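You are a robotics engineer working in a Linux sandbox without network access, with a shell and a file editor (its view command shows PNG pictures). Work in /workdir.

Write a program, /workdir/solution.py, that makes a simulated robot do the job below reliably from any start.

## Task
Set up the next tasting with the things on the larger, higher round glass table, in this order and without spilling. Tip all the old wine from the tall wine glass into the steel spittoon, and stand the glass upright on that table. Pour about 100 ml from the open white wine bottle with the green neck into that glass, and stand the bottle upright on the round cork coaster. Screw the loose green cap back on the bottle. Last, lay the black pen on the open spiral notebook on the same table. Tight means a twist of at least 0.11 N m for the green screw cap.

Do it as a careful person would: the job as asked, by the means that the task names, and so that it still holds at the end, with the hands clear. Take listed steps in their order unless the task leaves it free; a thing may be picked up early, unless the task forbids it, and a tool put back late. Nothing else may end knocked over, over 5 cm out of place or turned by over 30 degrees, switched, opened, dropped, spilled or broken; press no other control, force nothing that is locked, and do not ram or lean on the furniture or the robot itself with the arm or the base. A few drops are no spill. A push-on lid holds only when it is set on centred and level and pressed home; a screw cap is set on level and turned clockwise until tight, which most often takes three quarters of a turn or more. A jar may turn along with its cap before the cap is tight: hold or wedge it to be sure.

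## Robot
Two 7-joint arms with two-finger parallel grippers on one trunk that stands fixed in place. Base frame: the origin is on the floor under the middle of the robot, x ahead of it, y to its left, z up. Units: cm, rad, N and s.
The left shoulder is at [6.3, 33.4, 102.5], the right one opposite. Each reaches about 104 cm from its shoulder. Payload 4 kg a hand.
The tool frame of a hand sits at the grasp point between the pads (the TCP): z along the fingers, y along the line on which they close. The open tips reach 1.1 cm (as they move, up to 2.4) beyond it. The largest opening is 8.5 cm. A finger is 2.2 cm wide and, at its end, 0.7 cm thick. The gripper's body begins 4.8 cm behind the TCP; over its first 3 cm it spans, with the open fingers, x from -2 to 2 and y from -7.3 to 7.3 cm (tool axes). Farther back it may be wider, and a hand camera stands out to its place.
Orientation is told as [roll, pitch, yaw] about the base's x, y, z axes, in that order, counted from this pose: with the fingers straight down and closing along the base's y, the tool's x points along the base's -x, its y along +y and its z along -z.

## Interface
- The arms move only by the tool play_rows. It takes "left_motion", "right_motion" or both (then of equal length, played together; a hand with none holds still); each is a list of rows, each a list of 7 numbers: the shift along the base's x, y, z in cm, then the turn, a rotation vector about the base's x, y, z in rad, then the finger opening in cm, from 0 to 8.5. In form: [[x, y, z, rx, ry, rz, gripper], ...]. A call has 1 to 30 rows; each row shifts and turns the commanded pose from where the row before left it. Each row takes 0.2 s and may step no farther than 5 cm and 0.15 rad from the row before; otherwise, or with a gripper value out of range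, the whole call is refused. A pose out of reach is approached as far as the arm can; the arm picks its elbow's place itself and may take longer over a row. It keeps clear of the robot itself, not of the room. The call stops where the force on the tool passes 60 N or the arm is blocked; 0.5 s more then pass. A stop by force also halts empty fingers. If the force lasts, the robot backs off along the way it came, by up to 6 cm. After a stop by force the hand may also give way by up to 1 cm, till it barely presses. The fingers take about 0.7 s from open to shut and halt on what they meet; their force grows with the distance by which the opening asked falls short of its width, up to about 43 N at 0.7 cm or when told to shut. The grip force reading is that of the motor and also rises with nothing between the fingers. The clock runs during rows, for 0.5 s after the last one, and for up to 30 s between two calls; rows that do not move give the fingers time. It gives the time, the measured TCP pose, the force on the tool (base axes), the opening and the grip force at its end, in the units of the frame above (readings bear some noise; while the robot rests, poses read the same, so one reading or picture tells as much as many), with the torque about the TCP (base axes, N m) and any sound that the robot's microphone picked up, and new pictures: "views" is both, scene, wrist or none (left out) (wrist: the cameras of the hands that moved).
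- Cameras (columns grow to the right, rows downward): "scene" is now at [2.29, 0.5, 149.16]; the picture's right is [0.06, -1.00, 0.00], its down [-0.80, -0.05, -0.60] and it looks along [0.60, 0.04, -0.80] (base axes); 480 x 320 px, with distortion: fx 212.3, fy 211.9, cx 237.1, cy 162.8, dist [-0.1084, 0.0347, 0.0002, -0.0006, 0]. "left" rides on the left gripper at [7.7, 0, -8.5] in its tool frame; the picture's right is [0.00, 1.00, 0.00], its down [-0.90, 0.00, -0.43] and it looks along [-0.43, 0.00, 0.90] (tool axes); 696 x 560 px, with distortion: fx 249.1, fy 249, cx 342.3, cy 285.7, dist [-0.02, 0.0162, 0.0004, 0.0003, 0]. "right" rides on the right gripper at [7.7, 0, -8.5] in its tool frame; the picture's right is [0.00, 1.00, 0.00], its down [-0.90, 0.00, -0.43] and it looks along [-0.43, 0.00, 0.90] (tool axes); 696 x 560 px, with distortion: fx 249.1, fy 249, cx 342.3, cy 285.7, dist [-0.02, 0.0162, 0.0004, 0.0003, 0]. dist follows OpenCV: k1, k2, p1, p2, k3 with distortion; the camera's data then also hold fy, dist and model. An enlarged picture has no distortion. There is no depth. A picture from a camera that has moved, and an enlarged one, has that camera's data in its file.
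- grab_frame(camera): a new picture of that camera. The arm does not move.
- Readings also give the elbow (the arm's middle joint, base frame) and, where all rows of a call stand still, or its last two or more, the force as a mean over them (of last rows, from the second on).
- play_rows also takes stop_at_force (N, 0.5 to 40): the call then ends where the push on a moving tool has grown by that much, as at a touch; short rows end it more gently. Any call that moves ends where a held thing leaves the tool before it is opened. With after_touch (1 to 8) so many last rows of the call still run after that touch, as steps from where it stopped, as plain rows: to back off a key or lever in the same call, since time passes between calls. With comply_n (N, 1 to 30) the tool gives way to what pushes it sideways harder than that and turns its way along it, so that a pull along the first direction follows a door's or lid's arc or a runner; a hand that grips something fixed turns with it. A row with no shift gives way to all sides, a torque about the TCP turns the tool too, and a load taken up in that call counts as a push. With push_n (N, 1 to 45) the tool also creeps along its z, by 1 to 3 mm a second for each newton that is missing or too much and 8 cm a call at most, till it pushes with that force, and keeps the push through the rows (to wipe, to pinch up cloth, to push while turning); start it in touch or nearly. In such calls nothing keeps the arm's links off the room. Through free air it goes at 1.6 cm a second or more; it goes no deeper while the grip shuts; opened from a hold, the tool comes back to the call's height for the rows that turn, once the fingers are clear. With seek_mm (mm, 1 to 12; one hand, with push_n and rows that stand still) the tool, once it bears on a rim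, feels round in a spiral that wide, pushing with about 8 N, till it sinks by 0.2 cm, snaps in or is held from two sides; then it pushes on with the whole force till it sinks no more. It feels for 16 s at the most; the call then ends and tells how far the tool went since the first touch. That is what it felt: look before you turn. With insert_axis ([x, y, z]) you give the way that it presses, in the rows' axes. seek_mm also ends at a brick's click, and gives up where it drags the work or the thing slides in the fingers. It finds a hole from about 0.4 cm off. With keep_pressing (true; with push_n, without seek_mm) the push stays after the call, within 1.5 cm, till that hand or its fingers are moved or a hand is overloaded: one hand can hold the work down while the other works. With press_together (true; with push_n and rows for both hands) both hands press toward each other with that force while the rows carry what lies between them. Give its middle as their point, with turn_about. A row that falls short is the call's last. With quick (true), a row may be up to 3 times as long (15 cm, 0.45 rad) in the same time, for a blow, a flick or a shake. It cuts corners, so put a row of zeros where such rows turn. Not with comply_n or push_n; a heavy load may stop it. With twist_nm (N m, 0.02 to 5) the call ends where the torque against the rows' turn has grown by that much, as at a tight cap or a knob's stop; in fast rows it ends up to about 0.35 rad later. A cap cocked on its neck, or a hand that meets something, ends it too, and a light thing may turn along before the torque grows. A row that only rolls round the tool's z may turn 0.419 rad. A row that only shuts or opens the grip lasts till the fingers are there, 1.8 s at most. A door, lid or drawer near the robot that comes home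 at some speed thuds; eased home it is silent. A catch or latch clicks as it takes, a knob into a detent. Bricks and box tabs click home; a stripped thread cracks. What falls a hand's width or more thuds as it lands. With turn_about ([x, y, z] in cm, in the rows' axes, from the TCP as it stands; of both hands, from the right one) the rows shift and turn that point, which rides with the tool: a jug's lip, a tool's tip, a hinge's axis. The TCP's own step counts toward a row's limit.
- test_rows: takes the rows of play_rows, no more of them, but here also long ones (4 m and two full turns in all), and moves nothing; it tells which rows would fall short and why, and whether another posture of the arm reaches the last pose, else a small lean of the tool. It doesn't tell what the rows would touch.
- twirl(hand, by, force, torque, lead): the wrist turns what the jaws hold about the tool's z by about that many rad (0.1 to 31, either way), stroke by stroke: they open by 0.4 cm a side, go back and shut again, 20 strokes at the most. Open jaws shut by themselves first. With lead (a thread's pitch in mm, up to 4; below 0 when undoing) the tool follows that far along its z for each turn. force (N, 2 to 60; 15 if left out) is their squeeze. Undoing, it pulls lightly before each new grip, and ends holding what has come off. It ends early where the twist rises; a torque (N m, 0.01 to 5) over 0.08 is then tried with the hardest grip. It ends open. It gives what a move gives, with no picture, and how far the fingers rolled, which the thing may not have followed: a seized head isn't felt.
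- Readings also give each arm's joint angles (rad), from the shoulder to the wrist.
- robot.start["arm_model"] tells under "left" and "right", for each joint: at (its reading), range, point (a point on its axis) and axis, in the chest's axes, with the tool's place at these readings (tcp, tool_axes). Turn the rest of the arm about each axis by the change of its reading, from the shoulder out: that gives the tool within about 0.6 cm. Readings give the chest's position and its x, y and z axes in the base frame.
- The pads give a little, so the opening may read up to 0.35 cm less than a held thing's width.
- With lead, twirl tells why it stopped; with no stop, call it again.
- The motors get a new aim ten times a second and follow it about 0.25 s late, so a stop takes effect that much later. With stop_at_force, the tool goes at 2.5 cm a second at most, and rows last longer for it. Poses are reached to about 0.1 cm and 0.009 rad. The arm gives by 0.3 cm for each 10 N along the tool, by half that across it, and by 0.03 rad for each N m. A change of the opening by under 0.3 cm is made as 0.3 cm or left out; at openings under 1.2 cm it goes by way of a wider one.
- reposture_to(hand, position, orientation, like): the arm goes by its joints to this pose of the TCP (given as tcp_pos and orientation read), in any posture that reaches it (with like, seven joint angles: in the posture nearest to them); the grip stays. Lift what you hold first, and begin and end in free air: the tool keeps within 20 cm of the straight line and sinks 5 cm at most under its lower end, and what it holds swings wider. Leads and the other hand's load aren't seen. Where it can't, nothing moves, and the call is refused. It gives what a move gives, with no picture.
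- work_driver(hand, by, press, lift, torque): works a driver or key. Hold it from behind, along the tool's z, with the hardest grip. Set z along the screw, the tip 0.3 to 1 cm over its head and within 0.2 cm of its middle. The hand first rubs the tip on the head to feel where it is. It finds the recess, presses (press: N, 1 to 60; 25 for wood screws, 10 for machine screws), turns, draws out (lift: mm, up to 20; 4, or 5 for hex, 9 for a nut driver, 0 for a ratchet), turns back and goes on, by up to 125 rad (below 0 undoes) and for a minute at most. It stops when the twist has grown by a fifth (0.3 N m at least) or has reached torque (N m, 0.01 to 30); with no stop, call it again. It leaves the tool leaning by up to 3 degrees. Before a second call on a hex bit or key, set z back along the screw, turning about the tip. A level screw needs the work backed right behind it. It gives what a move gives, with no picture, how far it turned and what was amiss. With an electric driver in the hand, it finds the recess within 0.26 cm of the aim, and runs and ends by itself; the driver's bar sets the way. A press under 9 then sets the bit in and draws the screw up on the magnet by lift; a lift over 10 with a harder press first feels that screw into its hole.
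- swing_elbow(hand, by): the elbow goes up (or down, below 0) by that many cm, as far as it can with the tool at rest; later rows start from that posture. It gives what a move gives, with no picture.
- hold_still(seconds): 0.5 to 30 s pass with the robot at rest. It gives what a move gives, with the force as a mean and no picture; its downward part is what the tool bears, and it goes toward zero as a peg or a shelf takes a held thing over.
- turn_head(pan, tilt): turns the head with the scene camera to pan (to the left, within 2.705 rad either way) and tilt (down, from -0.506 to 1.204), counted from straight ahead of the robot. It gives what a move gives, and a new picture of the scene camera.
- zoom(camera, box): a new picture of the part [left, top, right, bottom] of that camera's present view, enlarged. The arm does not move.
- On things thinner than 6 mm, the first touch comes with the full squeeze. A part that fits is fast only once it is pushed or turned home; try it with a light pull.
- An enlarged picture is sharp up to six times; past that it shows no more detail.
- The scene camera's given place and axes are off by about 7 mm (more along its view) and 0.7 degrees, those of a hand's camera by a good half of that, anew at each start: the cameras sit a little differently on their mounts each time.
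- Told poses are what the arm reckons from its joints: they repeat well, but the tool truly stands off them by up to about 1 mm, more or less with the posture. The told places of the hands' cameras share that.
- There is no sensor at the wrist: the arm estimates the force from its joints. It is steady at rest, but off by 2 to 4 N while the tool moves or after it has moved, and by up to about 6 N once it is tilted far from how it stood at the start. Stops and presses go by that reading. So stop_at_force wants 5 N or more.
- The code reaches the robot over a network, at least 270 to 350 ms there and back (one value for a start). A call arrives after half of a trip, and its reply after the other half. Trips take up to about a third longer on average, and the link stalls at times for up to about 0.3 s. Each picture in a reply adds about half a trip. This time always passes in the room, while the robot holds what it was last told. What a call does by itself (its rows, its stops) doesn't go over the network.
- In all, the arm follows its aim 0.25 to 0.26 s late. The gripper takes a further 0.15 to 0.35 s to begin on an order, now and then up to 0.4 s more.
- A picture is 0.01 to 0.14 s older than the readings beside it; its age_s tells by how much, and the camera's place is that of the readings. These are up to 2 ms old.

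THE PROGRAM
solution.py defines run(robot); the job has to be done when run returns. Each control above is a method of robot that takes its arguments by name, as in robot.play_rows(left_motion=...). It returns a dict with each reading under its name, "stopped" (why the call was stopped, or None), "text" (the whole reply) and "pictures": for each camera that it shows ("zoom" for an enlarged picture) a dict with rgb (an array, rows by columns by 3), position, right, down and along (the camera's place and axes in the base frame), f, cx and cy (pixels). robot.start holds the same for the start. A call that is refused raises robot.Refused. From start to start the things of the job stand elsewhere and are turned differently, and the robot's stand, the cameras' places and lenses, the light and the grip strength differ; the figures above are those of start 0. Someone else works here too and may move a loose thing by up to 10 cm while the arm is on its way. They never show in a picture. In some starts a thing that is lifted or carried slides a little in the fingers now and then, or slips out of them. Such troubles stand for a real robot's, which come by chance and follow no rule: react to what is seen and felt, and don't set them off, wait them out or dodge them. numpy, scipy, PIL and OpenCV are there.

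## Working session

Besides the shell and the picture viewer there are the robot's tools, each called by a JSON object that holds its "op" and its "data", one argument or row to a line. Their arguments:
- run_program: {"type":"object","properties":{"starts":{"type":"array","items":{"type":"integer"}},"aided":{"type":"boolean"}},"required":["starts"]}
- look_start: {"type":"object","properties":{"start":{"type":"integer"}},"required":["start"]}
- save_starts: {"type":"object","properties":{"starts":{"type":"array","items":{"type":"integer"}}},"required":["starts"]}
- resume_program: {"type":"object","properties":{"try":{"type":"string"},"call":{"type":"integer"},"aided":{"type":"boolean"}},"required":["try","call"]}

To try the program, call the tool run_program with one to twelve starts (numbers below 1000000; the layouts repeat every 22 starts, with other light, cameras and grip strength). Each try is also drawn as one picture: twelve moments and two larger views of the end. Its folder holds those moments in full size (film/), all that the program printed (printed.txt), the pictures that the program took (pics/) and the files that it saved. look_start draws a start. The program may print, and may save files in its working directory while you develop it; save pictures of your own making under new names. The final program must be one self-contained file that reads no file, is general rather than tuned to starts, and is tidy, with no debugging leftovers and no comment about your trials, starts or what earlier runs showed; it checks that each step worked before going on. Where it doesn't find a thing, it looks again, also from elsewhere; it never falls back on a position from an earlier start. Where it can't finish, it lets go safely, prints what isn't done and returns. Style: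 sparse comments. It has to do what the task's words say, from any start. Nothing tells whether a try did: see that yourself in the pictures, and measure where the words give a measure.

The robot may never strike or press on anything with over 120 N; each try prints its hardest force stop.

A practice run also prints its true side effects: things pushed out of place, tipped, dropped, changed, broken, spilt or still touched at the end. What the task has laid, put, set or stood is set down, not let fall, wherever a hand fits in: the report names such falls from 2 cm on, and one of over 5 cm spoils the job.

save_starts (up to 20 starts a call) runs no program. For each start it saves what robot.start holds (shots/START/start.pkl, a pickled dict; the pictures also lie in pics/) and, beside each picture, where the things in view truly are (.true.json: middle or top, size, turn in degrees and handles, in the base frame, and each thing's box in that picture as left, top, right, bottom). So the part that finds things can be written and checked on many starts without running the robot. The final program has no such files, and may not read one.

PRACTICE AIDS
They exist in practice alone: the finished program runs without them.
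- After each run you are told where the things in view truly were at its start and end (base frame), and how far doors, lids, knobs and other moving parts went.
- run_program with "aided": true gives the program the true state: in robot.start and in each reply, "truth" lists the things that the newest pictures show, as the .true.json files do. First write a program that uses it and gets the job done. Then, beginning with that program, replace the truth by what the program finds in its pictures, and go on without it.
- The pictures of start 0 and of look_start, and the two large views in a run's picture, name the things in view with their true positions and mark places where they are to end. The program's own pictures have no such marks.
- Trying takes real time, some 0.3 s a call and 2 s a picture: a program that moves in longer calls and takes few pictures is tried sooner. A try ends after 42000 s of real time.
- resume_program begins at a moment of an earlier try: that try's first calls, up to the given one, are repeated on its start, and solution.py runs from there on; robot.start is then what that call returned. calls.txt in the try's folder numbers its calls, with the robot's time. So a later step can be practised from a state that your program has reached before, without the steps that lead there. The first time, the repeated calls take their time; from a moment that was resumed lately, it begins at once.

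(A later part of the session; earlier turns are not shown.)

```bash
cd /workdir; cat dev/src/40_scene.py dev/src/50_steps.py
```

```text
class Scene:
    """Where the things stand, as the cameras last showed."""

    def __init__(self, cameras):
        self.cameras, self.places, self.lost, self.table_colours = cameras, {}, set(), {}

    def spot(self, name):
        return self.places[name][:3, 3]

    def cylinders(self, skip=(), names=('bottle', 'spittoon', 'glass')):
        return np.array([(*carry(place, (low + high) / 2 * UP)[:2], r, place[2, 3] + low, place[2, 3] + high)
                         for name, place in self.places.items() if name in names and name not in skip
                         for r, low, high in SHAPES[name]]).reshape(-1, 5)

    def flat_cylinders(self, skip=()):
        """The table, then the low things on it."""
        rows = [(*self.spot('table')[:2], TABLE_R, TABLE_Z - 3, TABLE_Z), *self.cylinders(skip, ('cap', 'coaster'))]
        patches = {'pen': ([(x, 0, 0) for x in np.linspace(-6.3, 6.3, 12)], .8, 2 * PEN_R),
                   'notebook': ([(x, y, 0) for x in np.linspace(-13, 13, 8) for y in np.linspace(-8, 8, 5)], 2.9, 1.2)}
        for name, (points, r, height) in patches.items():
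            if name in self.places and name not in skip:
                rows += [(x, y, r, TABLE_Z, z + height) for x, y, z in carry(self.places[name], points)]
        return np.array(rows)

    def room(self):
        return np.vstack([STAND, np.add(FURNITURE, (*self.spot('table')[:2], 0, 0, 0))])

    def expose(self, view):
        """Notes what colour the bare table has in a view."""
        chart = Chart(self.spot('table'), TABLE_R, TABLE_Z, 1)
        points = chart.points[chart.radius < TABLE_R - 2]
        points = points[to_cylinders(np.pad(points, ((0, 0), (0, 1)))[:, None], self.flat_cylinders()[1:]) > .5]
        colours, inside = view.sample(points[None])
        colours = colours[inside & ~view.hidden(points, self.cylinders())]
        colours = colours[colours[:, 1] > 1.08 * colours[:, 0]]
        if len(colours) > 15:
            self.table_colours[view.camera] = np.median(colours[colours.sum(1) >= np.percentile(colours.sum(1), 25)], 0)
        view.table_colour = self.table_colours.get(view.camera, TABLE_COLOUR)
        return view

    def find_table(self, views):
        chart = Chart((57, 0), 55, TABLE_Z, .7)
        for view in views:
            view.table_colour = TABLE_COLOUR
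        self.places['table'] = chart.peaks([chart.circle(views, TABLE_R, (), .2)])[0]
        self.fit(['table'], [self.expose(view) for view in views], (3, 1.5))

    def candidates(self, name, views):
        table, tall = self.spot('table'), self.cylinders([name])
        height = {'bottle': np.mean(SLEEVE), 'spittoon': SPITTOON_H, 'cap': 1.2}.get(name, .6)
        chart = Chart(table, TABLE_R + (16 if name == 'notebook' else 5), TABLE_Z + height, .25 if name in ('pen', 'glass') else .4)
        beyond = 99. * (chart.radius > TABLE_R + (3 if name == 'notebook' else -1))
        if name == 'glass':
            charts = [(Chart(table, TABLE_R + 5, TABLE_Z + z, .25), r) for z, r in ((.15, FOOT_R), (12.5, 4.2), (GLASS_H, RIM_R))]
            taken = np.min([np.hypot(*(chart.points[..., :2] - c[:2]).T).T - c[2] for c in tall] + [chart.radius + 9], 0) < 2.5
            return chart.peaks([sum(c.circle(views, r, tall, .02) for c, r in charts) - beyond - 99 * taken], count=4)
        if name == 'notebook':
            pages, spine = (chart.evidence(views, mark, tall) for mark in (bright, lambda t: -t.mean(-1) * 4))
            pages, spine, yaws, scores = pages[0] / (pages[1] + .5), spine[0] / (spine[1] + .5), np.arange(0, 180, 5), []
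            for yaw in yaws:
                x, y = np.abs(chart.stencil(22, yaw))
                edge = np.maximum(x - BOOK_SIZE[0] / 2, y - BOOK_SIZE[1] / 2)
                scores.append(chart.blob(pages, edge < 0, edge < 2.5) + chart.blob(spine, (x < .5) & (edge < 0), (x < 3) & (edge < 0)) / 3 - beyond)
            return chart.peaks(scores, yaws, 1)
        if name == 'pen':
            votes, count = chart.evidence(views, thin, tall)
            usable = chart.radius < TABLE_R - .3
            for x, y, r, _, _ in self.cylinders((), ('cap', 'coaster')):
                usable &= np.hypot(chart.points[..., 0] - x, chart.points[..., 1] - y) > r + .5
            if 'notebook' in self.places:
                x, y, _ = np.abs(carry(np.linalg.inv(self.places['notebook']), chart.points)).transpose(2, 0, 1)
                edge = np.maximum(x - BOOK_SIZE[0] / 2, y - BOOK_SIZE[1] / 2)
                usable = usable & (edge > 1.2) | (edge < -.6) & (x > 1.3)
            votes, yaws, scores = votes / (count + .5), np.arange(0, 180, 4), []
            votes = np.where(usable, np.maximum(votes, votes / 2), -.1)
            for yaw in yaws:
                x, y = np.abs(chart.stencil(9, yaw))
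                bar, flanks = (x < 6) & (y < .4), (x < 6) & (y > .9) & (y < 1.6)
                scores.append(chart.mean(votes, bar) - chart.mean(np.maximum(votes, 0), flanks) - beyond)
            return chart.peaks(scores, yaws)
        mark, radius = {'bottle': (green, NECK_R), 'spittoon': (black, 5.9), 'coaster': (orange, COASTER_R), 'cap': (green, CAP_R)}[name]
        return chart.peaks([chart.disc(chart.evidence(views, mark, tall)[0], radius, 2) - beyond])

    def sightings(self, name, views, reach):
        return [Sighting(view, name, self.places[name], reach, self.cylinders([name])) for view in views]

    def fit(self, names, views, reaches=(.6, .35, .3), calibrate=False):
        priors = {name: (self.places[name], FREEDOM.get(name, (3, 3, 0, 0, 0, 0))) for name in names}
        for reach in reaches:
            adjust([s for name in names for s in self.sightings(name, views, reach)], self.places, priors,
                   self.cameras.mounts if calibrate else None)

    def settle(self, name, views, reach=1.5):
        """Slides a thing onto the edges near its place. Returns the share of its outline that shows, and how much is in view."""
        if name in ('pen', 'notebook', 'spittoon'):
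            self.fit([name], views, (reach, reach, .8))
        else:
            shifts = Chart((0, 0), reach, 0, .1).points.reshape(-1, 3)
            score = sum(s.agreement(shifts) for s in self.sightings(name, views, 1.5 * reach))
            self.places[name] = shifted(self.places[name], shifts[np.argmax(score - .3 * np.linalg.norm(shifts, axis=1))])
        self.fit([name], views, (.4, .3))
        return self.support(name, views)

    def support(self, name, views):
        hits = []
        for s in self.sightings(name, views, .8):
            offsets, found = s.edges()
            hits += list(found & (abs(offsets) < max(2 * EDGE_ERROR.get(name, .07), s.pixel)))
        return float(np.mean(hits)) if hits else 0., len(hits)

    def find(self, name, views):
        """Searches the whole table for a thing; if that fails its old place is kept."""
        old, rated = self.places.get(name), []
        for self.places[name] in self.candidates(name, views):
            share, count = self.settle(name, views)
            if share >= SUPPORT[name] and count >= 10:
                rated.append((share, self.places[name]))
        del self.places[name]
        if rated or old is not None:
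            self.places[name] = max(rated[:1 if name != 'glass' else None], key=lambda r: r[0])[1] if rated else old
        if rated and name == 'notebook' and self.ink(views) < 0:
            self.places[name] = rolled(self.places[name], 180)
        (self.lost.discard if rated else self.lost.add)(name)
        return bool(rated)

    def confirm(self, name, views, unless_within=0.):
        """Whether the views show a thing at about its place, which is then made exact; None if they cannot tell."""
        old = self.places[name]
        share, count = self.settle(name, views, 1.2)
        seen = share >= SUPPORT[name] and count >= 10
        if not seen or np.linalg.norm(self.spot(name) - old[:3, 3]) < unless_within:
            self.places[name] = old
        return seen or (False if count >= 20 else None)

    def look(self, cameras, points, subject=None):
        views = (self.cameras.look(camera, points, subject) for camera in cameras)
        return [self.expose(view) for view in views if view]

    def overview(self, cameras=CAMERAS):
        return self.look(cameras, around(self.spot('table'), TABLE_R + 2, TABLE_Z, TABLE_Z + SPITTOON_H))

    def close_up(self, name, cameras):
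        """Enlarged views of a thing, from those cameras that have some of it in sight."""
        place, views = self.places[name], []
        for camera in cameras:
            points = carry(place, np.vstack([part[1] for part in outline(name, carry(np.linalg.inv(place), self.cameras.eye(camera)))]))
            if self.cameras.in_sight(camera, points, self.cylinders([name]), name).sum() >= 10:
                views += self.look([camera], np.vstack([points + 2.5 * s * e for s in (-1, 1) for e in np.eye(3)]), name)
        return views

    def watch(self, cameras=CAMERAS):
        """Looks whether anything has been moved, and finds it anew."""
        views = self.overview(cameras)
        for name in [name for name in SUPPORT if name in self.places]:
            seen = self.confirm(name, views, .6)
            if seen:
                self.lost.discard(name)
            elif seen is False or name in self.lost:
                self.find(name, views)
        return views

    def inspect(self, name, cameras, unless_within=0.):
        """Takes a thing's exact place from close by."""
        views = self.close_up(name, cameras)
        if not (views and self.confirm(name, views, unless_within)):
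            self.lost.add(name)
            raise Trouble(f'the {name} is not where it was')
        return views

    def in_hand(self, arm, cameras, freedom):
        """Measures how the held thing sits in the fingers; freedom is how far it may have slid, in the base frame."""
        name = arm.held
        self.places[name] = start = arm.pose @ arm.grip
        views = self.close_up(name, cameras)
        for reach in (2, 1.5, .8, .4, .3) if views else ():
            adjust(self.sightings(name, views, reach), self.places, {name: (start, freedom)})
        share, count = self.support(name, views)
        place = self.places.pop(name)
        seen = share >= SUPPORT[name] and count >= 8
        if seen:
            arm.grip = np.linalg.inv(arm.pose) @ place
        return seen

    def ink(self, views):
        """How much more blue writing the notebook has on its +x half. The pad is blank, the inside of the cover is not."""
        x, y = np.mgrid[-14:14:.1, -9.5:9.5:.1]
        points, ink = carry(self.places['notebook'], np.stack([x, y, 0 * x + PAGE_H], -1)), 0
        for view in views:
            colours, inside = view.sample(points)
            tint = view.tint(colours)
            blue = tint[..., 2] - tint[..., :2].mean(-1)
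            seen = inside & ~view.hidden(points, self.cylinders()) & (abs(x) > 1.5)
            if seen.any():
                ink += (np.sign(x) * np.clip(blue - np.median(blue[seen]) - .08, 0, .1))[seen].sum()
        return ink
# ---------------------------------------------------------------- handling

class Handler:
    """Looking round, taking things and putting them down."""

    def __init__(self, robot):
        self.link = Link(robot)
        self.arms = {name: Arm(self.link, name) for name in HANDS}
        self.left, self.right = self.arms.values()
        self.cameras = Cameras(self.link, self.arms)
        self.scene = Scene(self.cameras)
        self.planner = Planner(self.arms, self.scene)

    def holder(self, name):
        return next((arm for arm in self.arms.values() if arm.held == name), None)

    def views_from_above(self, vantage):
        """Takes the free hands to a vantage point over the table, and looks."""
        ahead, aside, height, yaw = VANTAGES[vantage]
        for arm in self.arms.values():
            goal = pose(self.scene.spot('table') + (ahead, aside * arm.side, height), hanging_hand(yaw * arm.side))
            posture = None if arm.held else arm.posture_for(goal, HANGING)
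            if posture is not None and not (arm.rest is HANGING and self.planner.glide(arm, posture)):
                self.planner.park(arm, HANGING)
                self.planner.glide(arm, posture)
        return self.scene.overview()

    def survey(self):
        """Finds the table and the things on it, and with them how the cameras really sit."""
        scene, landmarks = self.scene, ['spittoon', 'bottle', 'coaster']
        scene.find_table(list(self.cameras.wide.values()))
        views = scene.overview()
        for vantage in range(len(VANTAGES)):
            views += self.views_from_above(vantage)
            for name in landmarks:
                scene.places[name] = scene.candidates(name, views)[0]
            scene.fit(['table', *landmarks], views, (2, 1.5, 1, .6, .4, .3), calibrate=True)
            missing = [name for name in SUPPORT if not scene.find(name, views)]
            scene.fit([name for name in ('table', *SHAPES) if name not in missing], views, (.35, .3), calibrate=True)
            if not set(missing) - {'pen'}:
                return
            views = views[-3:]
        raise Trouble(f'the {missing[0]} cannot be found')

    def locate(self, name):
        """Looks whether anything has been moved; if this thing is not seen, looks for it from one place after another."""
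        self.scene.watch()
        views = []
        for vantage in range(len(VANTAGES)):
            if name in self.scene.lost:
                views += self.views_from_above(vantage)
                self.scene.find(name, views)
        if name in self.scene.lost:
            raise Trouble(f'the {name} cannot be found')

    def take(self, arm, name, options, rest):
        """Each option has a leg from a place to look from to the grasp, and one that lifts."""
        scene, (arm.gap, width) = self.scene, GRASPS[name]
        reach, lift = self.planner.begin(arm, options, f'the {name}', rest).legs
        planned = scene.places[name]
        scene.inspect(name, [arm.name, 'scene'])
        mend = scene.places[name] @ np.linalg.inv(planned)
        arm.move(*(mend @ key for key in reach.keys), step=1.5)
        arm.width = arm.fingers(0)
        if abs(arm.width - width) > min(.4, .75 * width):
            arm.fingers(GRASPS[name][0])
            arm.move(mend @ reach.keys[0], step=1.5)
            scene.lost.add(name)
            raise Trouble(f'the fingers missed the {name}')
        arm.held, arm.grip = name, np.linalg.inv(arm.pose) @ scene.places.pop(name)
        if name != 'spittoon':
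            arm.grip[1, 3] -= carry(arm.grip, UP * np.linalg.inv(arm.grip)[2, 3])[1]
        arm.move(*(mend @ key for key in lift.keys[1:]), step=1)
        self.check_grip(arm)

    def check_grip(self, arm):
        name = arm.held
        if name and arm.opening < arm.width - min(.4, arm.width / 2):
            self.let_go(arm, TABLE_Z)
            self.scene.lost.add(name)
            raise Trouble(f'the {name} slipped out of the fingers')

    def lower(self, arm, surface):
        """Lowers the held thing until the surface bears it."""
        touched = np.inf
        for _ in range(5):
            near = max(0, (arm.aim @ arm.grip)[2, 3] - surface - .8)
            if not arm.feel([*np.arange(.3, near, .3), *(near + np.arange(.15, 2.2, .15))], 7):
                break
            above = (arm.pose @ arm.grip)[2, 3] - surface
            if above < .35 or touched - above < .3:
                return
            touched = above
        arm.move(shifted(arm.aim, 3 * UP), step=1)
        raise Trouble(f'the {arm.held} met nothing to stand on')

    def let_go(self, arm, surface):
        """Opens the fingers and draws them off."""
        name, place = arm.held, arm.pose @ arm.grip
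        arm.fingers(GRASPS[name][0])
        arm.held = None
        self.scene.places[name] = pose(at(place[:2, 3], surface), turn(UP, bearing(place[:3, 0])))
        arm.move(arm.aim @ pose((0, 0, -BACK_OFF)), step=2.5)

    def take_from_side(self, arm, name, height, pitches):
        place, (gap, width), options = self.scene.places[name], GRASPS[name], []
        nearest = min(self.scene.cylinders([name]), key=lambda c: apart(c, place[:2, 3]) - c[2])
        lift = 1.5 * UP + .6 * unit(at(place[:2, 3] - nearest[:2], 0))
        for yaw, pitch in product(range(-120, 121, 8), pitches):
            grasp = pose(place[:3, 3] + height * UP, level_hand(yaw) @ turn((0, -1, 0), pitch))
            options.append(Option([Leg([grasp @ pose((0, 0, -BACK_OFF)), grasp], gap, None, (name,)),
                                   Leg([grasp, shifted(grasp, lift)], width, None, (name,))]))
        self.take(arm, name, options, LEVEL)

    def bring(self, arm, spots, surface, skip=(), turns=range(-176, 181, 8)):
        """Carries the held thing to just above the best of the spots, each given with its cost."""
        name, load, options = arm.held, arm.load, []
        yaw = bearing((arm.aim @ arm.grip)[:3, 0])
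        for (cost, spot), by in product(spots, turns):
            down = arm.holding(pose(at(spot, surface), turn(UP, yaw + by)))
            if down[0, 2] > -.6:
                legs = [Leg([shifted(down, 2.5 * UP), down], arm.width, load, ('table', *skip)),
                        Leg([down, down @ pose((0, 0, -BACK_OFF))], GRASPS[name][0], None, skip)]
                options.append(Option(legs, cost + abs(by) / 30))
        self.planner.begin(arm, options, f'a place for the {name}', arm.rest)
        self.check_grip(arm)

    def stand(self, arm, spots, **how):
        self.bring(arm, spots, TABLE_Z, **how)
        self.lower(arm, TABLE_Z)
        self.let_go(arm, TABLE_Z)

    def room_at(self, spots, foot, belly):
        """The gaps that a thing with these radii would keep at the spots: to flat things, and to tall ones."""
        spots = np.pad(spots, ((0, 0), (0, 1)))[:, None]
        return (to_cylinders(spots + (0, 0, .5, foot), self.scene.flat_cylinders()[1:]),
                to_cylinders(spots + (0, 0, 14, belly), self.scene.cylinders()))

    def free_spots(self, foot, belly, cost):
        """The cheapest free spots on the table, each with its cost."""
        chart = Chart(self.scene.spot('table'), TABLE_R, TABLE_Z, .4)
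        spots = chart.points[chart.radius < TABLE_R - foot - 1]
        low, tall = self.room_at(spots, foot, belly)
        costs, found = cost(spots) + np.maximum(0, 3 - tall) ** 2, []
        for i in np.flatnonzero((low > .3) & (tall > .8))[np.argsort(costs[(low > .3) & (tall > .8)])]:
            if all(apart(spots[i], other) > .5 + .3 * len(found) for _, other in found):
                found.append((costs[i], spots[i]))
            if len(found) == 10:
                break
        return found

    def put_down(self):
        """Stands whatever the hands hold on the nearest free spot."""
        for arm in self.arms.values():
            if arm.held:
                radius = PEN_LENGTH / 2 if arm.held == 'pen' else max(r for r, _, _ in SHAPES[arm.held])
                self.stand(arm, self.free_spots(radius + .5, radius + 1.5, lambda s: np.linalg.norm(s - arm.aim[:3, 3], axis=1)))
```

```bash
cd /workdir; cat dev/src/60_job.py dev/src/70_finish.py
```

```text
# ---------------------------------------------------------------- the job

def tipped(lip, towards, degrees, height, radius, yaw):
    """The place of a vessel, turned by yaw and tipped towards a bearing, whose rim has its lowest point at lip."""
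    tilt = turn(heading(towards + 90), degrees)
    return pose(lip - tilt @ (radius * heading(towards) + height * UP), tilt @ turn(UP, yaw))


def tipping_legs(grip, places, gap, load, skip):
    """From upright through the places; the first swing is about the hand."""
    keys = [place @ np.linalg.inv(grip) for place in places]
    upright = Rotation.align_vectors([UP], [places[0][:3, 2]])[0].as_matrix()
    return [Leg([pose(keys[0][:3, 3], upright @ keys[0][:3, :3]), *keys], gap, load, skip)]


def bottle_over(glass, towards, tilt, yaw):
    over = 1.3 + 3.3 * max(0, np.tan(np.radians(90 - tilt)))
    return tipped(glass + .4 * heading(towards) + (GLASS_H + over) * UP, towards, tilt, BOTTLE_H, MOUTH_R, yaw)


def likeness(a, b):
    """How alike the patterns in two brightness maps are, from -1 to 1."""
    a, b = np.diff(a, axis=1), np.diff(b, axis=1)
    both = np.isfinite(a + b)
    return np.corrcoef(a[both], b[both])[0, 1] if both.sum() > 300 else np.nan


class Gauge:
    """Reads the wine in the glass from a resting camera, by how far up the bowl's looks have changed."""

    def __init__(self, view, foot, volume):
        self.heights, across = np.arange(BOWL[0, 0], 15, .04), np.arange(-5, 5, .08)
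        self.radii = np.interp(self.heights, *BOWL.T)
        self.volumes = np.cumsum(np.pi * self.radii ** 2 * .04)
        self.distance, self.eye = apart(view.position, foot), view.position[2] - foot[2]
        self.points = foot + self.heights[:, None, None] * UP + across[:, None] * heading(bearing(foot - view.position) + 90)
        self.bowl = (abs(across) < .85 * self.radii[:, None]) & (self.volumes >= volume)[:, None]
        self.beside = abs(across) > self.radii[:, None] + .4
        self.volume, self.before = volume, self.patch(view)

    def patch(self, view):
        return np.log(view.sample(self.points, .05)[0] + 25)

    def read(self, view):
        change = self.patch(view) - self.before
        change = np.linalg.norm(change - np.median(change[self.beside], 0), axis=-1)
        top = np.cumsum((np.clip(change / .08 - 1.2, -1, 1) * self.bowl).sum(1)).argmax()
        far_edge = self.eye - (self.eye - self.heights[top]) * (1 + .85 * self.radii[top] / self.distance)
        return max(self.volume, float(np.interp(far_edge, self.heights, self.volumes)))


class Tasting(Handler):
    """The steps of the job. Each may be begun again after a Trouble."""

    def __init__(self, robot):
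        super().__init__(robot)
        self.poured, self.turned, self.spittoon_home = 0., 0., None

    def move_spittoon(self, cost):
        """Lifts the spittoon by its rim and stands it on the free spot that costs least."""
        arm, scene = self.right, self.scene
        if not arm.held:
            self.locate('spittoon')
            place, (gap, width), options = scene.places['spittoon'], GRASPS['spittoon'], []
            for side, way in product(range(0, 360, 15), (-90, 90)):
                grasp = place @ pose(SPITTOON_R * heading(side) + (SPITTOON_H - 1) * UP, hanging_hand(side + way))
                options.append(Option([Leg([grasp @ pose((0, 0, -BACK_OFF)), grasp], gap, None, ('spittoon',)),
                                       Leg([grasp, shifted(grasp, 2.2 * UP)], width, None, ('spittoon',))]))
            if self.spittoon_home is None:
                self.spittoon_home = place[:3, 3]
            self.take(arm, 'spittoon', options, HANGING)
        self.stand(arm, self.free_spots(SPITTOON_FOOT_R, SPITTOON_R + .2, cost), turns=[0])
        scene.inspect('spittoon', [arm.name, 'scene'])

    def from_home(self, spots):
        return np.linalg.norm((spots - self.spittoon_home)[..., :2], axis=-1)

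    def straying(self, spots):
        return 3 * self.from_home(spots) + 40 * np.maximum(0, self.from_home(spots) - 3.5) ** 2

    def clear_coaster(self):
        def in_the_way():
            return apart(self.scene.spot('coaster'), self.scene.spot('spittoon')) < BOTTLE_R + SPITTOON_R + .3
        if self.right.held == 'spittoon' or in_the_way():
            self.move_spittoon(self.straying)
            if in_the_way():
                raise Trouble('the spittoon still stands on the coaster')

    def return_spittoon(self):
        def astray():
            return self.spittoon_home is not None and self.from_home(self.scene.spot('spittoon')) > 4.5
        if self.right.held == 'spittoon' or astray():
            self.move_spittoon(self.straying)
            if astray():
                raise Trouble('the spittoon is not back in its place')

    def empty_glass(self):
        arm, scene = self.right, self.scene
        if not arm.held:
            self.locate('glass')
            self.planner.ready(self.left, LEVEL)
            self.take_from_side(arm, 'glass', GLASS_GRASP, (0, 9))
        self.locate('spittoon')
        mouth, load, options = carry(scene.places['spittoon'], SPITTOON_H * UP), arm.load, []
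        for towards, skew in product(range(0, 360, 15), (-90, -65, -40, 40, 65, 90)):
            yaw = towards + skew - bearing(np.linalg.inv(arm.grip)[:3, 2])
            places = [tipped(mouth - 1.2 * heading(towards) + (2 + max(0, 4.7 * np.tan(np.radians(98 - tilt)))) * UP,
                             towards, tilt, GLASS_H, RIM_R, yaw) for tilt in (65, 80, 96, 112, 130)]
            options.append(Option(tipping_legs(arm.grip, places, arm.width, load, ()), (90 - abs(skew)) / 8))
        keys = self.planner.begin(arm, options, 'the spittoon', LEVEL).legs[0].keys
        self.check_grip(arm)
        scene.inspect('spittoon', CAMERAS)
        keys = [shifted(key, carry(scene.places['spittoon'], SPITTOON_H * UP) - mouth) for key in keys]
        try:
            arm.move(*keys[:2], swing=.08)
            arm.play(trace(keys[1:], 1, .035)[1:])
            arm.wait(2.5)
        finally:
            arm.play(trace([arm.aim, *[key for key in keys if key[2, 0] >= arm.aim[2, 0] - .01][::-1]], 2, .1)[1:])
        self.check_grip(arm)

    def pouring_options(self, glass, grip, skip):
        load, options = place_balls(grip, shape_balls('bottle')), []
        for towards, skew in product(range(-180, 1, 12), (30, 50, 70, 90, 105)):
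            yaw = towards + skew - bearing(np.linalg.inv(grip)[:3, 2])
            places = [bottle_over(glass, towards, tilt, yaw) for tilt in (55, FIRST_TILT, 82, LAST_TILT)]
            options.append(Option(tipping_legs(grip, places, GRASPS['bottle'][1], load, skip), abs(90 - skew) / 8, (towards, yaw)))
        return options

    def glass_spots(self):
        """Free spots on the near right side where the bottle can get at the glass, each with a cost."""
        scene = self.scene
        spots = np.array([scene.spot('table') + r * heading(a) for r in (15, 17, 19, 21.5) for a in range(190, 280, 6)])
        low, tall = self.room_at(spots, FOOT_R, 4.3)
        costs = np.maximum(0, 4 - low) ** 2 + np.maximum(0, 7 - tall) ** 2
        costs += np.maximum(0, 17 - np.linalg.norm(spots - scene.spot('coaster'), axis=1)) ** 2 / 2
        grip, found = np.linalg.inv(pose(BOTTLE_GRASP * UP, level_hand(0))), []
        for i in np.argsort(costs):
            if low[i] > .8 and tall[i] > 1.5 and all(apart(spots[i], other) > 2.9 for _, other in found):
                pours = self.planner.rank(self.left, self.pouring_options(spots[i], grip, ('arm', 'bottle')), 2, LEVEL)
                found.append((costs[i] + (pours[-1].cost if len(pours) == 2 else np.inf), spots[i]))
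            if sum(cost < np.inf for cost, _ in found) == 4:
                break
        return [(cost, spot) for cost, spot in found if cost < np.inf]

    def stand_glass(self):
        if self.right.held:
            self.scene.watch()
            self.stand(self.right, self.glass_spots())
        else:
            self.locate('glass')
        self.scene.inspect('glass', CAMERAS)

    def take_bottle(self):
        if not self.left.held:
            self.locate('bottle')
            self.take_from_side(self.left, 'bottle', BOTTLE_GRASP, (0,))

    def watch_glass(self, towards):
        """Brings the right hand's camera beside the glass, so high that the pouring arm stays out of its background."""
        arm, scene, options = self.right, self.scene, []
        glass, camera = scene.spot('glass'), self.cameras.on_tool('right')[:3, 3]
        for side, roll, pitch, distance in product(range(-170, -19, 10), (-90, 90), (0, 12), (22, 26)):
            axes = level_hand(side + 180) @ turn((0, -1, 0), pitch) @ turn(UP, roll)
            eye = glass + distance * heading(side) + 15 * UP
            if not hidden(eye, glass[None] + 12 * UP, np.zeros((0, 4)), scene.cylinders(['glass']) + (0, 0, 3, 0, 0))[0]:
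                cost = max(0, 45 - abs(side - towards)) + max(0, abs(side - towards) - 90) + pitch / 6 + distance / 2
                options.append(Option([Leg([pose(eye - axes @ camera, axes)], arm.gap)], cost))
        self.planner.begin(arm, options, 'a view of the glass', LEVEL)

    def side_view(self):
        return self.scene.look(['right'], around(self.scene.spot('glass'), 5, TABLE_Z + 8, TABLE_Z + GLASS_H + 6), 'bottle')[0]

    def pour(self):
        arm, scene = self.left, self.scene
        if self.poured > MEASURE - SHORTFALL:
            return
        self.take_bottle()
        self.locate('glass')
        best = self.planner.rank(arm, self.pouring_options(scene.spot('glass'), arm.grip, ('arm',)), 1)
        if not best:
            raise Trouble('there is no clear way to pour')
        self.watch_glass(best[0].tag[0])
        option = self.planner.begin(arm, self.pouring_options(scene.spot('glass'), arm.grip, ()), 'the glass')
        (upright, first), (towards, yaw) = option.legs[0].keys[:2], option.tag

        def tilted(degrees):
            return arm.holding(bottle_over(scene.spot('glass'), towards, degrees, yaw))
        try:
            arm.move(trace([upright, first])[-4], swing=.08)
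            self.check_grip(arm)
            scene.inspect('glass', ['right', 'scene'])
            if not scene.in_hand(arm, ['right', 'scene'], (1.5, 1.5, 1.5, .05, .05, .05)):
                raise Trouble('the bottle cannot be seen in the hand')
            arm.play(trace([arm.aim, *[tilted(t) for t in (55, 64, FIRST_TILT)]], 1.2, .04)[1:])
            self.dose(arm, tilted)
        finally:
            tilt = np.degrees(np.arccos((arm.aim @ arm.grip)[2, 2]))
            arm.play(trace([arm.aim, *[tilted(t) for t in (FIRST_TILT, 64, 55) if t < tilt], upright], 2, .09)[1:])

    def dose(self, arm, tilted):
        """Tips the bottle little by little until the glass holds the measure."""
        glass, tilt, flow = self.scene.spot('glass'), FIRST_TILT, 0.
        gauge = Gauge(self.side_view(), glass, self.poured)
        while tilt < LAST_TILT:
            if flow < (7 if self.poured < 60 else 4):
                tilt += 1.3 if self.poured == gauge.volume else .7
            then = self.link.now()
            arm.play([tilted(tilt)])
            view = self.side_view()
            volume = gauge.read(view)
            print(f'tilt {tilt:.1f} t {self.link.now():.1f} v {volume:.1f}')
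            if volume < gauge.volume + 1.5:
                gauge = Gauge(view, glass, gauge.volume)
                self.poured, flow = gauge.volume, 0.
                continue
            self.poured, flow = volume, max(.1, (volume - self.poured) / (self.link.now() - then))
            seconds = (MEASURE - volume) / flow - POUR_LAG
            if seconds < 1.5:
                arm.play([tilted(tilt)] * max(0, round(seconds / .2)) + [tilted(tilt - 3), tilted(tilt - 6)])
                arm.wait(1)
                self.poured = gauge.read(self.side_view())
                print(f'settled {self.poured:.1f}')
                if self.poured > MEASURE - SHORTFALL:
                    return
                arm.play([tilted(tilt - 3)])
        raise GiveUp('the bottle is empty')

    def stand_bottle(self):
        arm, scene, surface = self.left, self.scene, TABLE_Z + COASTER_H
        self.take_bottle()
        self.locate('coaster')
        coaster = scene.spot('coaster')
        spots = [(0, coaster)] + [(25 * r, coaster + r * heading(a)) for r in (.5, 1) for a in range(0, 360, 60)]
        self.bring(arm, spots, surface, ('coaster',))
        if scene.confirm('coaster', scene.close_up('coaster', ['right', 'scene'])) is False:
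            scene.lost.add('coaster')
            raise Trouble('the coaster is not where it was')
        if apart(scene.spot('coaster'), coaster) > .3:
            arm.move(shifted(arm.aim, scene.spot('coaster') - coaster))
        self.lower(arm, surface)
        self.let_go(arm, surface)
        scene.inspect('bottle', CAMERAS)
        if not self.bottle_on_coaster():
            raise Trouble('the bottle does not stand on the coaster')

    def bottle_on_coaster(self):
        return apart(self.scene.spot('bottle'), self.scene.spot('coaster')) < COASTER_R - BOTTLE_R + .3
    def take_cap(self):
        self.locate('cap')
        (gap, width), options = GRASPS['cap'], []
        for yaw in range(0, 360, 10):
            grasp = pose(self.scene.spot('cap') + CAP_GRASP * UP, hanging_hand(yaw))
            options.append(Option([Leg([shifted(grasp, 6 * UP), shifted(grasp, 2 * UP), grasp], gap, None, ('cap',)),
                                   Leg([grasp, shifted(grasp, 3 * UP)], width, None, ('cap',))]))
        self.take(self.left, 'cap', options, HANGING)

    def hover_over_neck(self, height):
        """Brings the left hand over the bottle, with room in the wrist to turn clockwise."""
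        arm, options = self.left, []
        if 'bottle' in self.scene.lost:
            self.locate('bottle')
        for yaw in range(0, 360, 15):
            over = pose(self.scene.spot('bottle') + (BOTTLE_H + height) * UP, hanging_hand(yaw))
            options.append(Option([Leg([rolled(over, a) for a in (0, 140, 280)], arm.span, arm.load)]))
        self.planner.begin(arm, options, 'the neck of the bottle', HANGING)

    def set_cap_on(self):
        arm, scene = self.left, self.scene
        if not arm.held:
            self.take_cap()
        self.hover_over_neck(CAP_GRASP + 2)
        above = arm.aim
        for offset in ((0, 0), (.13, 0), (-.13, 0), (0, .13), (0, -.13)):
            self.check_grip(arm)
            if not scene.in_hand(arm, ['left'], (.5, .5, .2, 0, 0, 0)):
                raise Trouble('the cap cannot be seen in the fingers')
            scene.inspect('bottle', ['left'])
            mouth = scene.spot('bottle') + BOTTLE_H * UP + above[:3, :2] @ offset
            for _ in range(3):
                miss = mouth + .45 * UP - (arm.pose @ arm.grip)[:3, 3]
                if np.hypot(*miss[:2]) > .06 or miss[2] < -.3:
                    arm.move(shifted(arm.aim, miss), step=.8)
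            arm.feel(np.arange(.1, 2.1, .1), 12)
            print('cap depth', mouth[2] - (arm.pose @ arm.grip)[2, 3], arm.reading('contact_force'))
            if (arm.pose @ arm.grip)[2, 3] < mouth[2] - .7:
                arm.held = None
                return
            arm.move(pose(at(arm.aim[:2, 3], above[2, 3]), arm.aim[:3, :3]), step=.8)
        raise Trouble('the cap did not go onto the neck')

    def label(self):
        """What the cameras see of the bottle's label: a brightness for each point, NaN where it is hidden."""
        foot, seen = self.scene.spot('bottle'), []
        for view in self.scene.look(['scene', 'right'], around(foot, BOTTLE_R, foot[2] + 2, foot[2] + 18)):
            facing = heading(bearing(view.position - foot) + np.arange(-55, 56, 3))
            points = foot + BOTTLE_R * facing + np.arange(3, 18, .2)[:, None, None] * UP
            colours, inside = view.sample(points, .15)
            inside &= ~view.hidden(points, self.scene.cylinders(['bottle']))
            seen.append(np.where(inside, np.log(colours + 25).mean(-1), np.nan))
        return np.concatenate(seen)

    def grip_cap(self):
        """Takes hold of the cap that sits on the bottle."""
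        arm = self.left
        if arm.gap:
            self.hover_over_neck(CAP_GRASP + 3)
            self.scene.inspect('bottle', CAMERAS)
            arm.move(pose(self.scene.spot('bottle') + (BOTTLE_H + CAP_GRASP - 1.3) * UP, arm.aim[:3, :3]), step=1)
            arm.fingers(0)
        if abs(arm.opening - GRASPS['cap'][1]) > .12:
            raise Trouble('the fingers missed the cap')

    def stroke(self, degrees):
        """Turns the cap clockwise while pressing on it, after a new grip if the wrist needs it. Returns how far."""
        arm = self.left

        def room():
            return np.degrees(self.link.readings["left joints allow a turn about the tool's z of"][0]) - 8
        if room() < 70:
            arm.fingers(GRASPS['cap'][1] + 1.4)
            level = pose(self.scene.spot('bottle') + (BOTTLE_H + CAP_GRASP - 1.2) * UP, hanging_hand(bearing(arm.aim[:3, 0])))
            level[:2, 3] = arm.pose[:2, 3]
            arm.play([level] + [rolled(level, -a) for a in 200 * eased(200 / 14)])
            arm.fingers(0)
            self.grip_cap()
        degrees = min(degrees, room())
        arm.play([arm.aim] * 3 + [rolled(arm.aim, a) for a in degrees * eased(degrees / 12)], push_n=15)
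        return degrees

    def screw_cap(self):
        """Pressed down as it is, the bottle only turns along with the cap at twice the twist that is wanted."""
        arm = self.left
        try:
            self.grip_cap()
            if not self.turned:
                self.turned = self.stroke(260)
            before = self.label()
            while self.turned < 1200:
                self.turned += self.stroke(80)
                after = self.label()
                print(f'stroke {self.turned:.0f} z {arm.pose[2, 3]:.2f} like {likeness(before, after):.2f} m {arm.reading("torque")[2]}')
                if likeness(before, after) < .5:
                    return
                before = after
            raise GiveUp('the cap does not get tight')
        finally:
            arm.fingers(GRASPS['cap'][0])
            arm.move(shifted(arm.aim, 6 * UP), step=2.5)

    @staticmethod
    def pen_grasps():
        """Tool poses in the pen's frame, and what each costs."""
        fingers = hand_balls(GRASPS['pen'][0])
        for along, side, tilt, lean in product((0, -2, 2, -4, 4), (0, 180), (0, -15, 15, -30, 30), (0, -7, 7)):
            grasp = pose((0, 0, 0), hanging_hand(side) @ turn((0, 1, 0), tilt) @ turn((1, 0, 0), lean))
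            corners = carry(grasp, [(x, y, fingertip(GRASPS['pen'][1])) for x in (-1.1, 1.1) for y in (-1.7, 1.7)])
            touch = carry(grasp, (np.sign(tilt) * -.8, 0, fingertip(GRASPS['pen'][1]) - .4))
            yield shifted(grasp, (along - touch[0], -touch[1], .15 - corners[:, 2].min())), along ** 2 / 3 + abs(tilt) / 6 + abs(lean)

    def laying_options(self, grip, skip):
        """Ways to lay the pen on the pad, over the table."""
        scene, options = self.scene, []
        load, fingers = place_balls(grip, shape_balls('pen')), hand_balls(GRASPS['pen'][0])
        for x, y, yaw, roll in product((-5.5, -8, -10.5), (-5, -2.5, 0, 2.5, 5), range(0, 360, 20), (0, -22, 22)):
            flat = pose((x, y, PAGE_H + .3), turn(UP, yaw))
            ends = carry(flat, [(-PEN_LENGTH / 2, 0, 0), (PEN_LENGTH / 2, 0, 0)])
            margin = min(np.min(-ends[:, 0] - 1.5), np.min(np.array(BOOK_SIZE) / 2 - np.abs(ends[:, :2])))
            place = scene.places['notebook'] @ flat @ pose(PEN_R * UP, turn((1, 0, 0), roll)) @ pose(-PEN_R * UP)
            out, down = apart(place[:3, 3], scene.spot('table')), place @ np.linalg.inv(grip)
            if margin > .8 and out < TABLE_R - 2 and down[0, 2] > -.3:
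                down = shifted(down, max(0, TABLE_Z + PAGE_H + .3 - lowest(down, fingers)) * UP)
                legs = [Leg([shifted(down, 5 * UP), down], GRASPS['pen'][0], load, ('notebook', *skip)),
                        Leg([down, down @ pose((0, 0, -BACK_OFF))], GRASPS['pen'][0], None, ('notebook', *skip))]
                options.append(Option(legs, max(0, 3 - margin) * 2 + max(0, out - 20) + abs(roll) / 4))
        return options

    def pen_offers(self):
        """Grasps from which the pen can be laid on the pad: the arm that does best, and its options."""
        place, (gap, width), best = self.scene.places['pen'], GRASPS['pen'], (np.inf, None, [])
        options = []
        for local, cost in self.pen_grasps():
            grasp = place @ local
            reach = [shifted(grasp @ pose((0, 0, -4)), 3 * UP), grasp @ pose((0, 0, -1.5)), grasp]
            options.append(Option([Leg(reach, gap, None, ('pen',)), Leg([grasp, shifted(grasp, 3 * UP)], width, None, ('pen',))],
                                  cost, np.linalg.inv(local)))
        for arm in (self.right, self.left):
            offers = []
            for option in self.planner.rank(arm, options, 8, HANGING):
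                if len(offers) < 3 and option.cost < best[0]:
                    lays = self.planner.rank(arm, self.laying_options(option.tag, ('arm', 'pen')), 2, HANGING)
                    offers += [option._replace(cost=option.cost + lays[1].cost)] if len(lays) == 2 else []
            if offers and min(o.cost for o in offers) < best[0]:
                best = (min(o.cost for o in offers), arm, offers)
        return best[1:]

    def from_pen(self, spots, reach):
        """The distances from the spots to points along the pen."""
        points = carry(self.scene.places['pen'], [(x, 0, 0) for x in np.linspace(-reach, reach, 15)])
        return np.linalg.norm((spots[..., None, :] - points)[..., :2], axis=-1)

    def free_pen(self):
        self.move_spittoon(lambda spots: self.from_home(spots) + 3 * np.maximum(0, 13 - self.from_pen(spots, 2).max(-1)) ** 2)

    def pen_on_pad(self):
        x, y, _ = carry(np.linalg.inv(self.scene.places['notebook']), self.scene.spot('pen'))
        return -BOOK_SIZE[0] / 2 + 2 < x < -2 and abs(y) < BOOK_SIZE[1] / 2 - 2

    def lay_pen(self):
        scene = self.scene
        if self.right.held == 'spittoon':
            self.free_pen()
        if not self.holder('pen'):
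            self.planner.retreat(self.left)
            self.locate('pen')
            if self.pen_on_pad():
                return
            pinned = self.from_pen(scene.spot('spittoon'), PEN_LENGTH / 2).min() < SPITTOON_FOOT_R + PEN_R + .2
            arm, options = (None, []) if pinned else self.pen_offers()
            if not arm:
                self.free_pen()
                self.locate('pen')
                arm, options = self.pen_offers()
            if not arm:
                raise Trouble('there is no room to take the pen')
            if arm is self.left:
                self.planner.retreat(self.right)
            self.take(arm, 'pen', options, HANGING)
        arm = self.holder('pen')
        if 'notebook' in scene.lost:
            self.locate('notebook')
        planned = scene.places['notebook']
        down = self.planner.begin(arm, self.laying_options(arm.grip, ()), 'the notebook', HANGING).legs[0].keys[1]
        self.check_grip(arm)
        scene.inspect('notebook', [arm.name, 'scene'])
        arm.move(scene.places['notebook'] @ np.linalg.inv(planned) @ down, step=1.2)
        self.let_go(arm, TABLE_Z + PAGE_H)
        scene.inspect('pen', [arm.name])
        if not self.pen_on_pad():
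            raise Trouble('the pen does not lie on the page')
        if arm is self.left:
            self.planner.retreat(arm)

    def withdraw(self):
        for arm in self.arms.values():
            if not arm.held:
                self.planner.retreat(arm)

    def steps(self):
        return [(self.survey, 'finding the things'),
                (self.clear_coaster, 'making room on the coaster'),
                (self.empty_glass, 'tipping the old wine into the spittoon'),
                (self.stand_glass, 'standing the glass on the table'),
                (self.pour, 'pouring 100 ml'),
                (self.stand_bottle, 'standing the bottle on the coaster'),
                (self.set_cap_on, 'setting the cap on the bottle'),
                (self.screw_cap, 'screwing the cap tight'),
                (self.lay_pen, 'laying the pen on the notebook'),
                (self.return_spittoon, 'seeing that the spittoon is in its place'),
                (self.withdraw, 'taking the hands away')]

    def attempt(self, step, times=4):
        """Returns what went wrong last, or None once the step has worked."""
        for _ in range(times):
            try:
                for arm in self.arms.values():
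                    self.check_grip(arm)
                return step()
            except Trouble as trouble:
                print('trouble', step.__name__, self.link.now(), trouble)
                reason = trouble
            except GiveUp as trouble:
                return trouble
        return reason


def run(robot):
    job = Tasting(robot)
    steps = job.steps()
    for i, (step, _) in enumerate(steps):
        reason = job.attempt(step)
        print('done', step.__name__, job.link.now())
        if reason:
            print(f'Stopped because {reason}. Not done: {"; ".join(words for _, words in steps[i:])}.')
            if 'table' in job.scene.places and (job.attempt(job.put_down, 2) or job.attempt(job.withdraw, 1)):
                print('The hands could not be brought clear.')
            return
    print(f'The tasting is set up, with about {job.poured:.0f} ml in the glass.')
```

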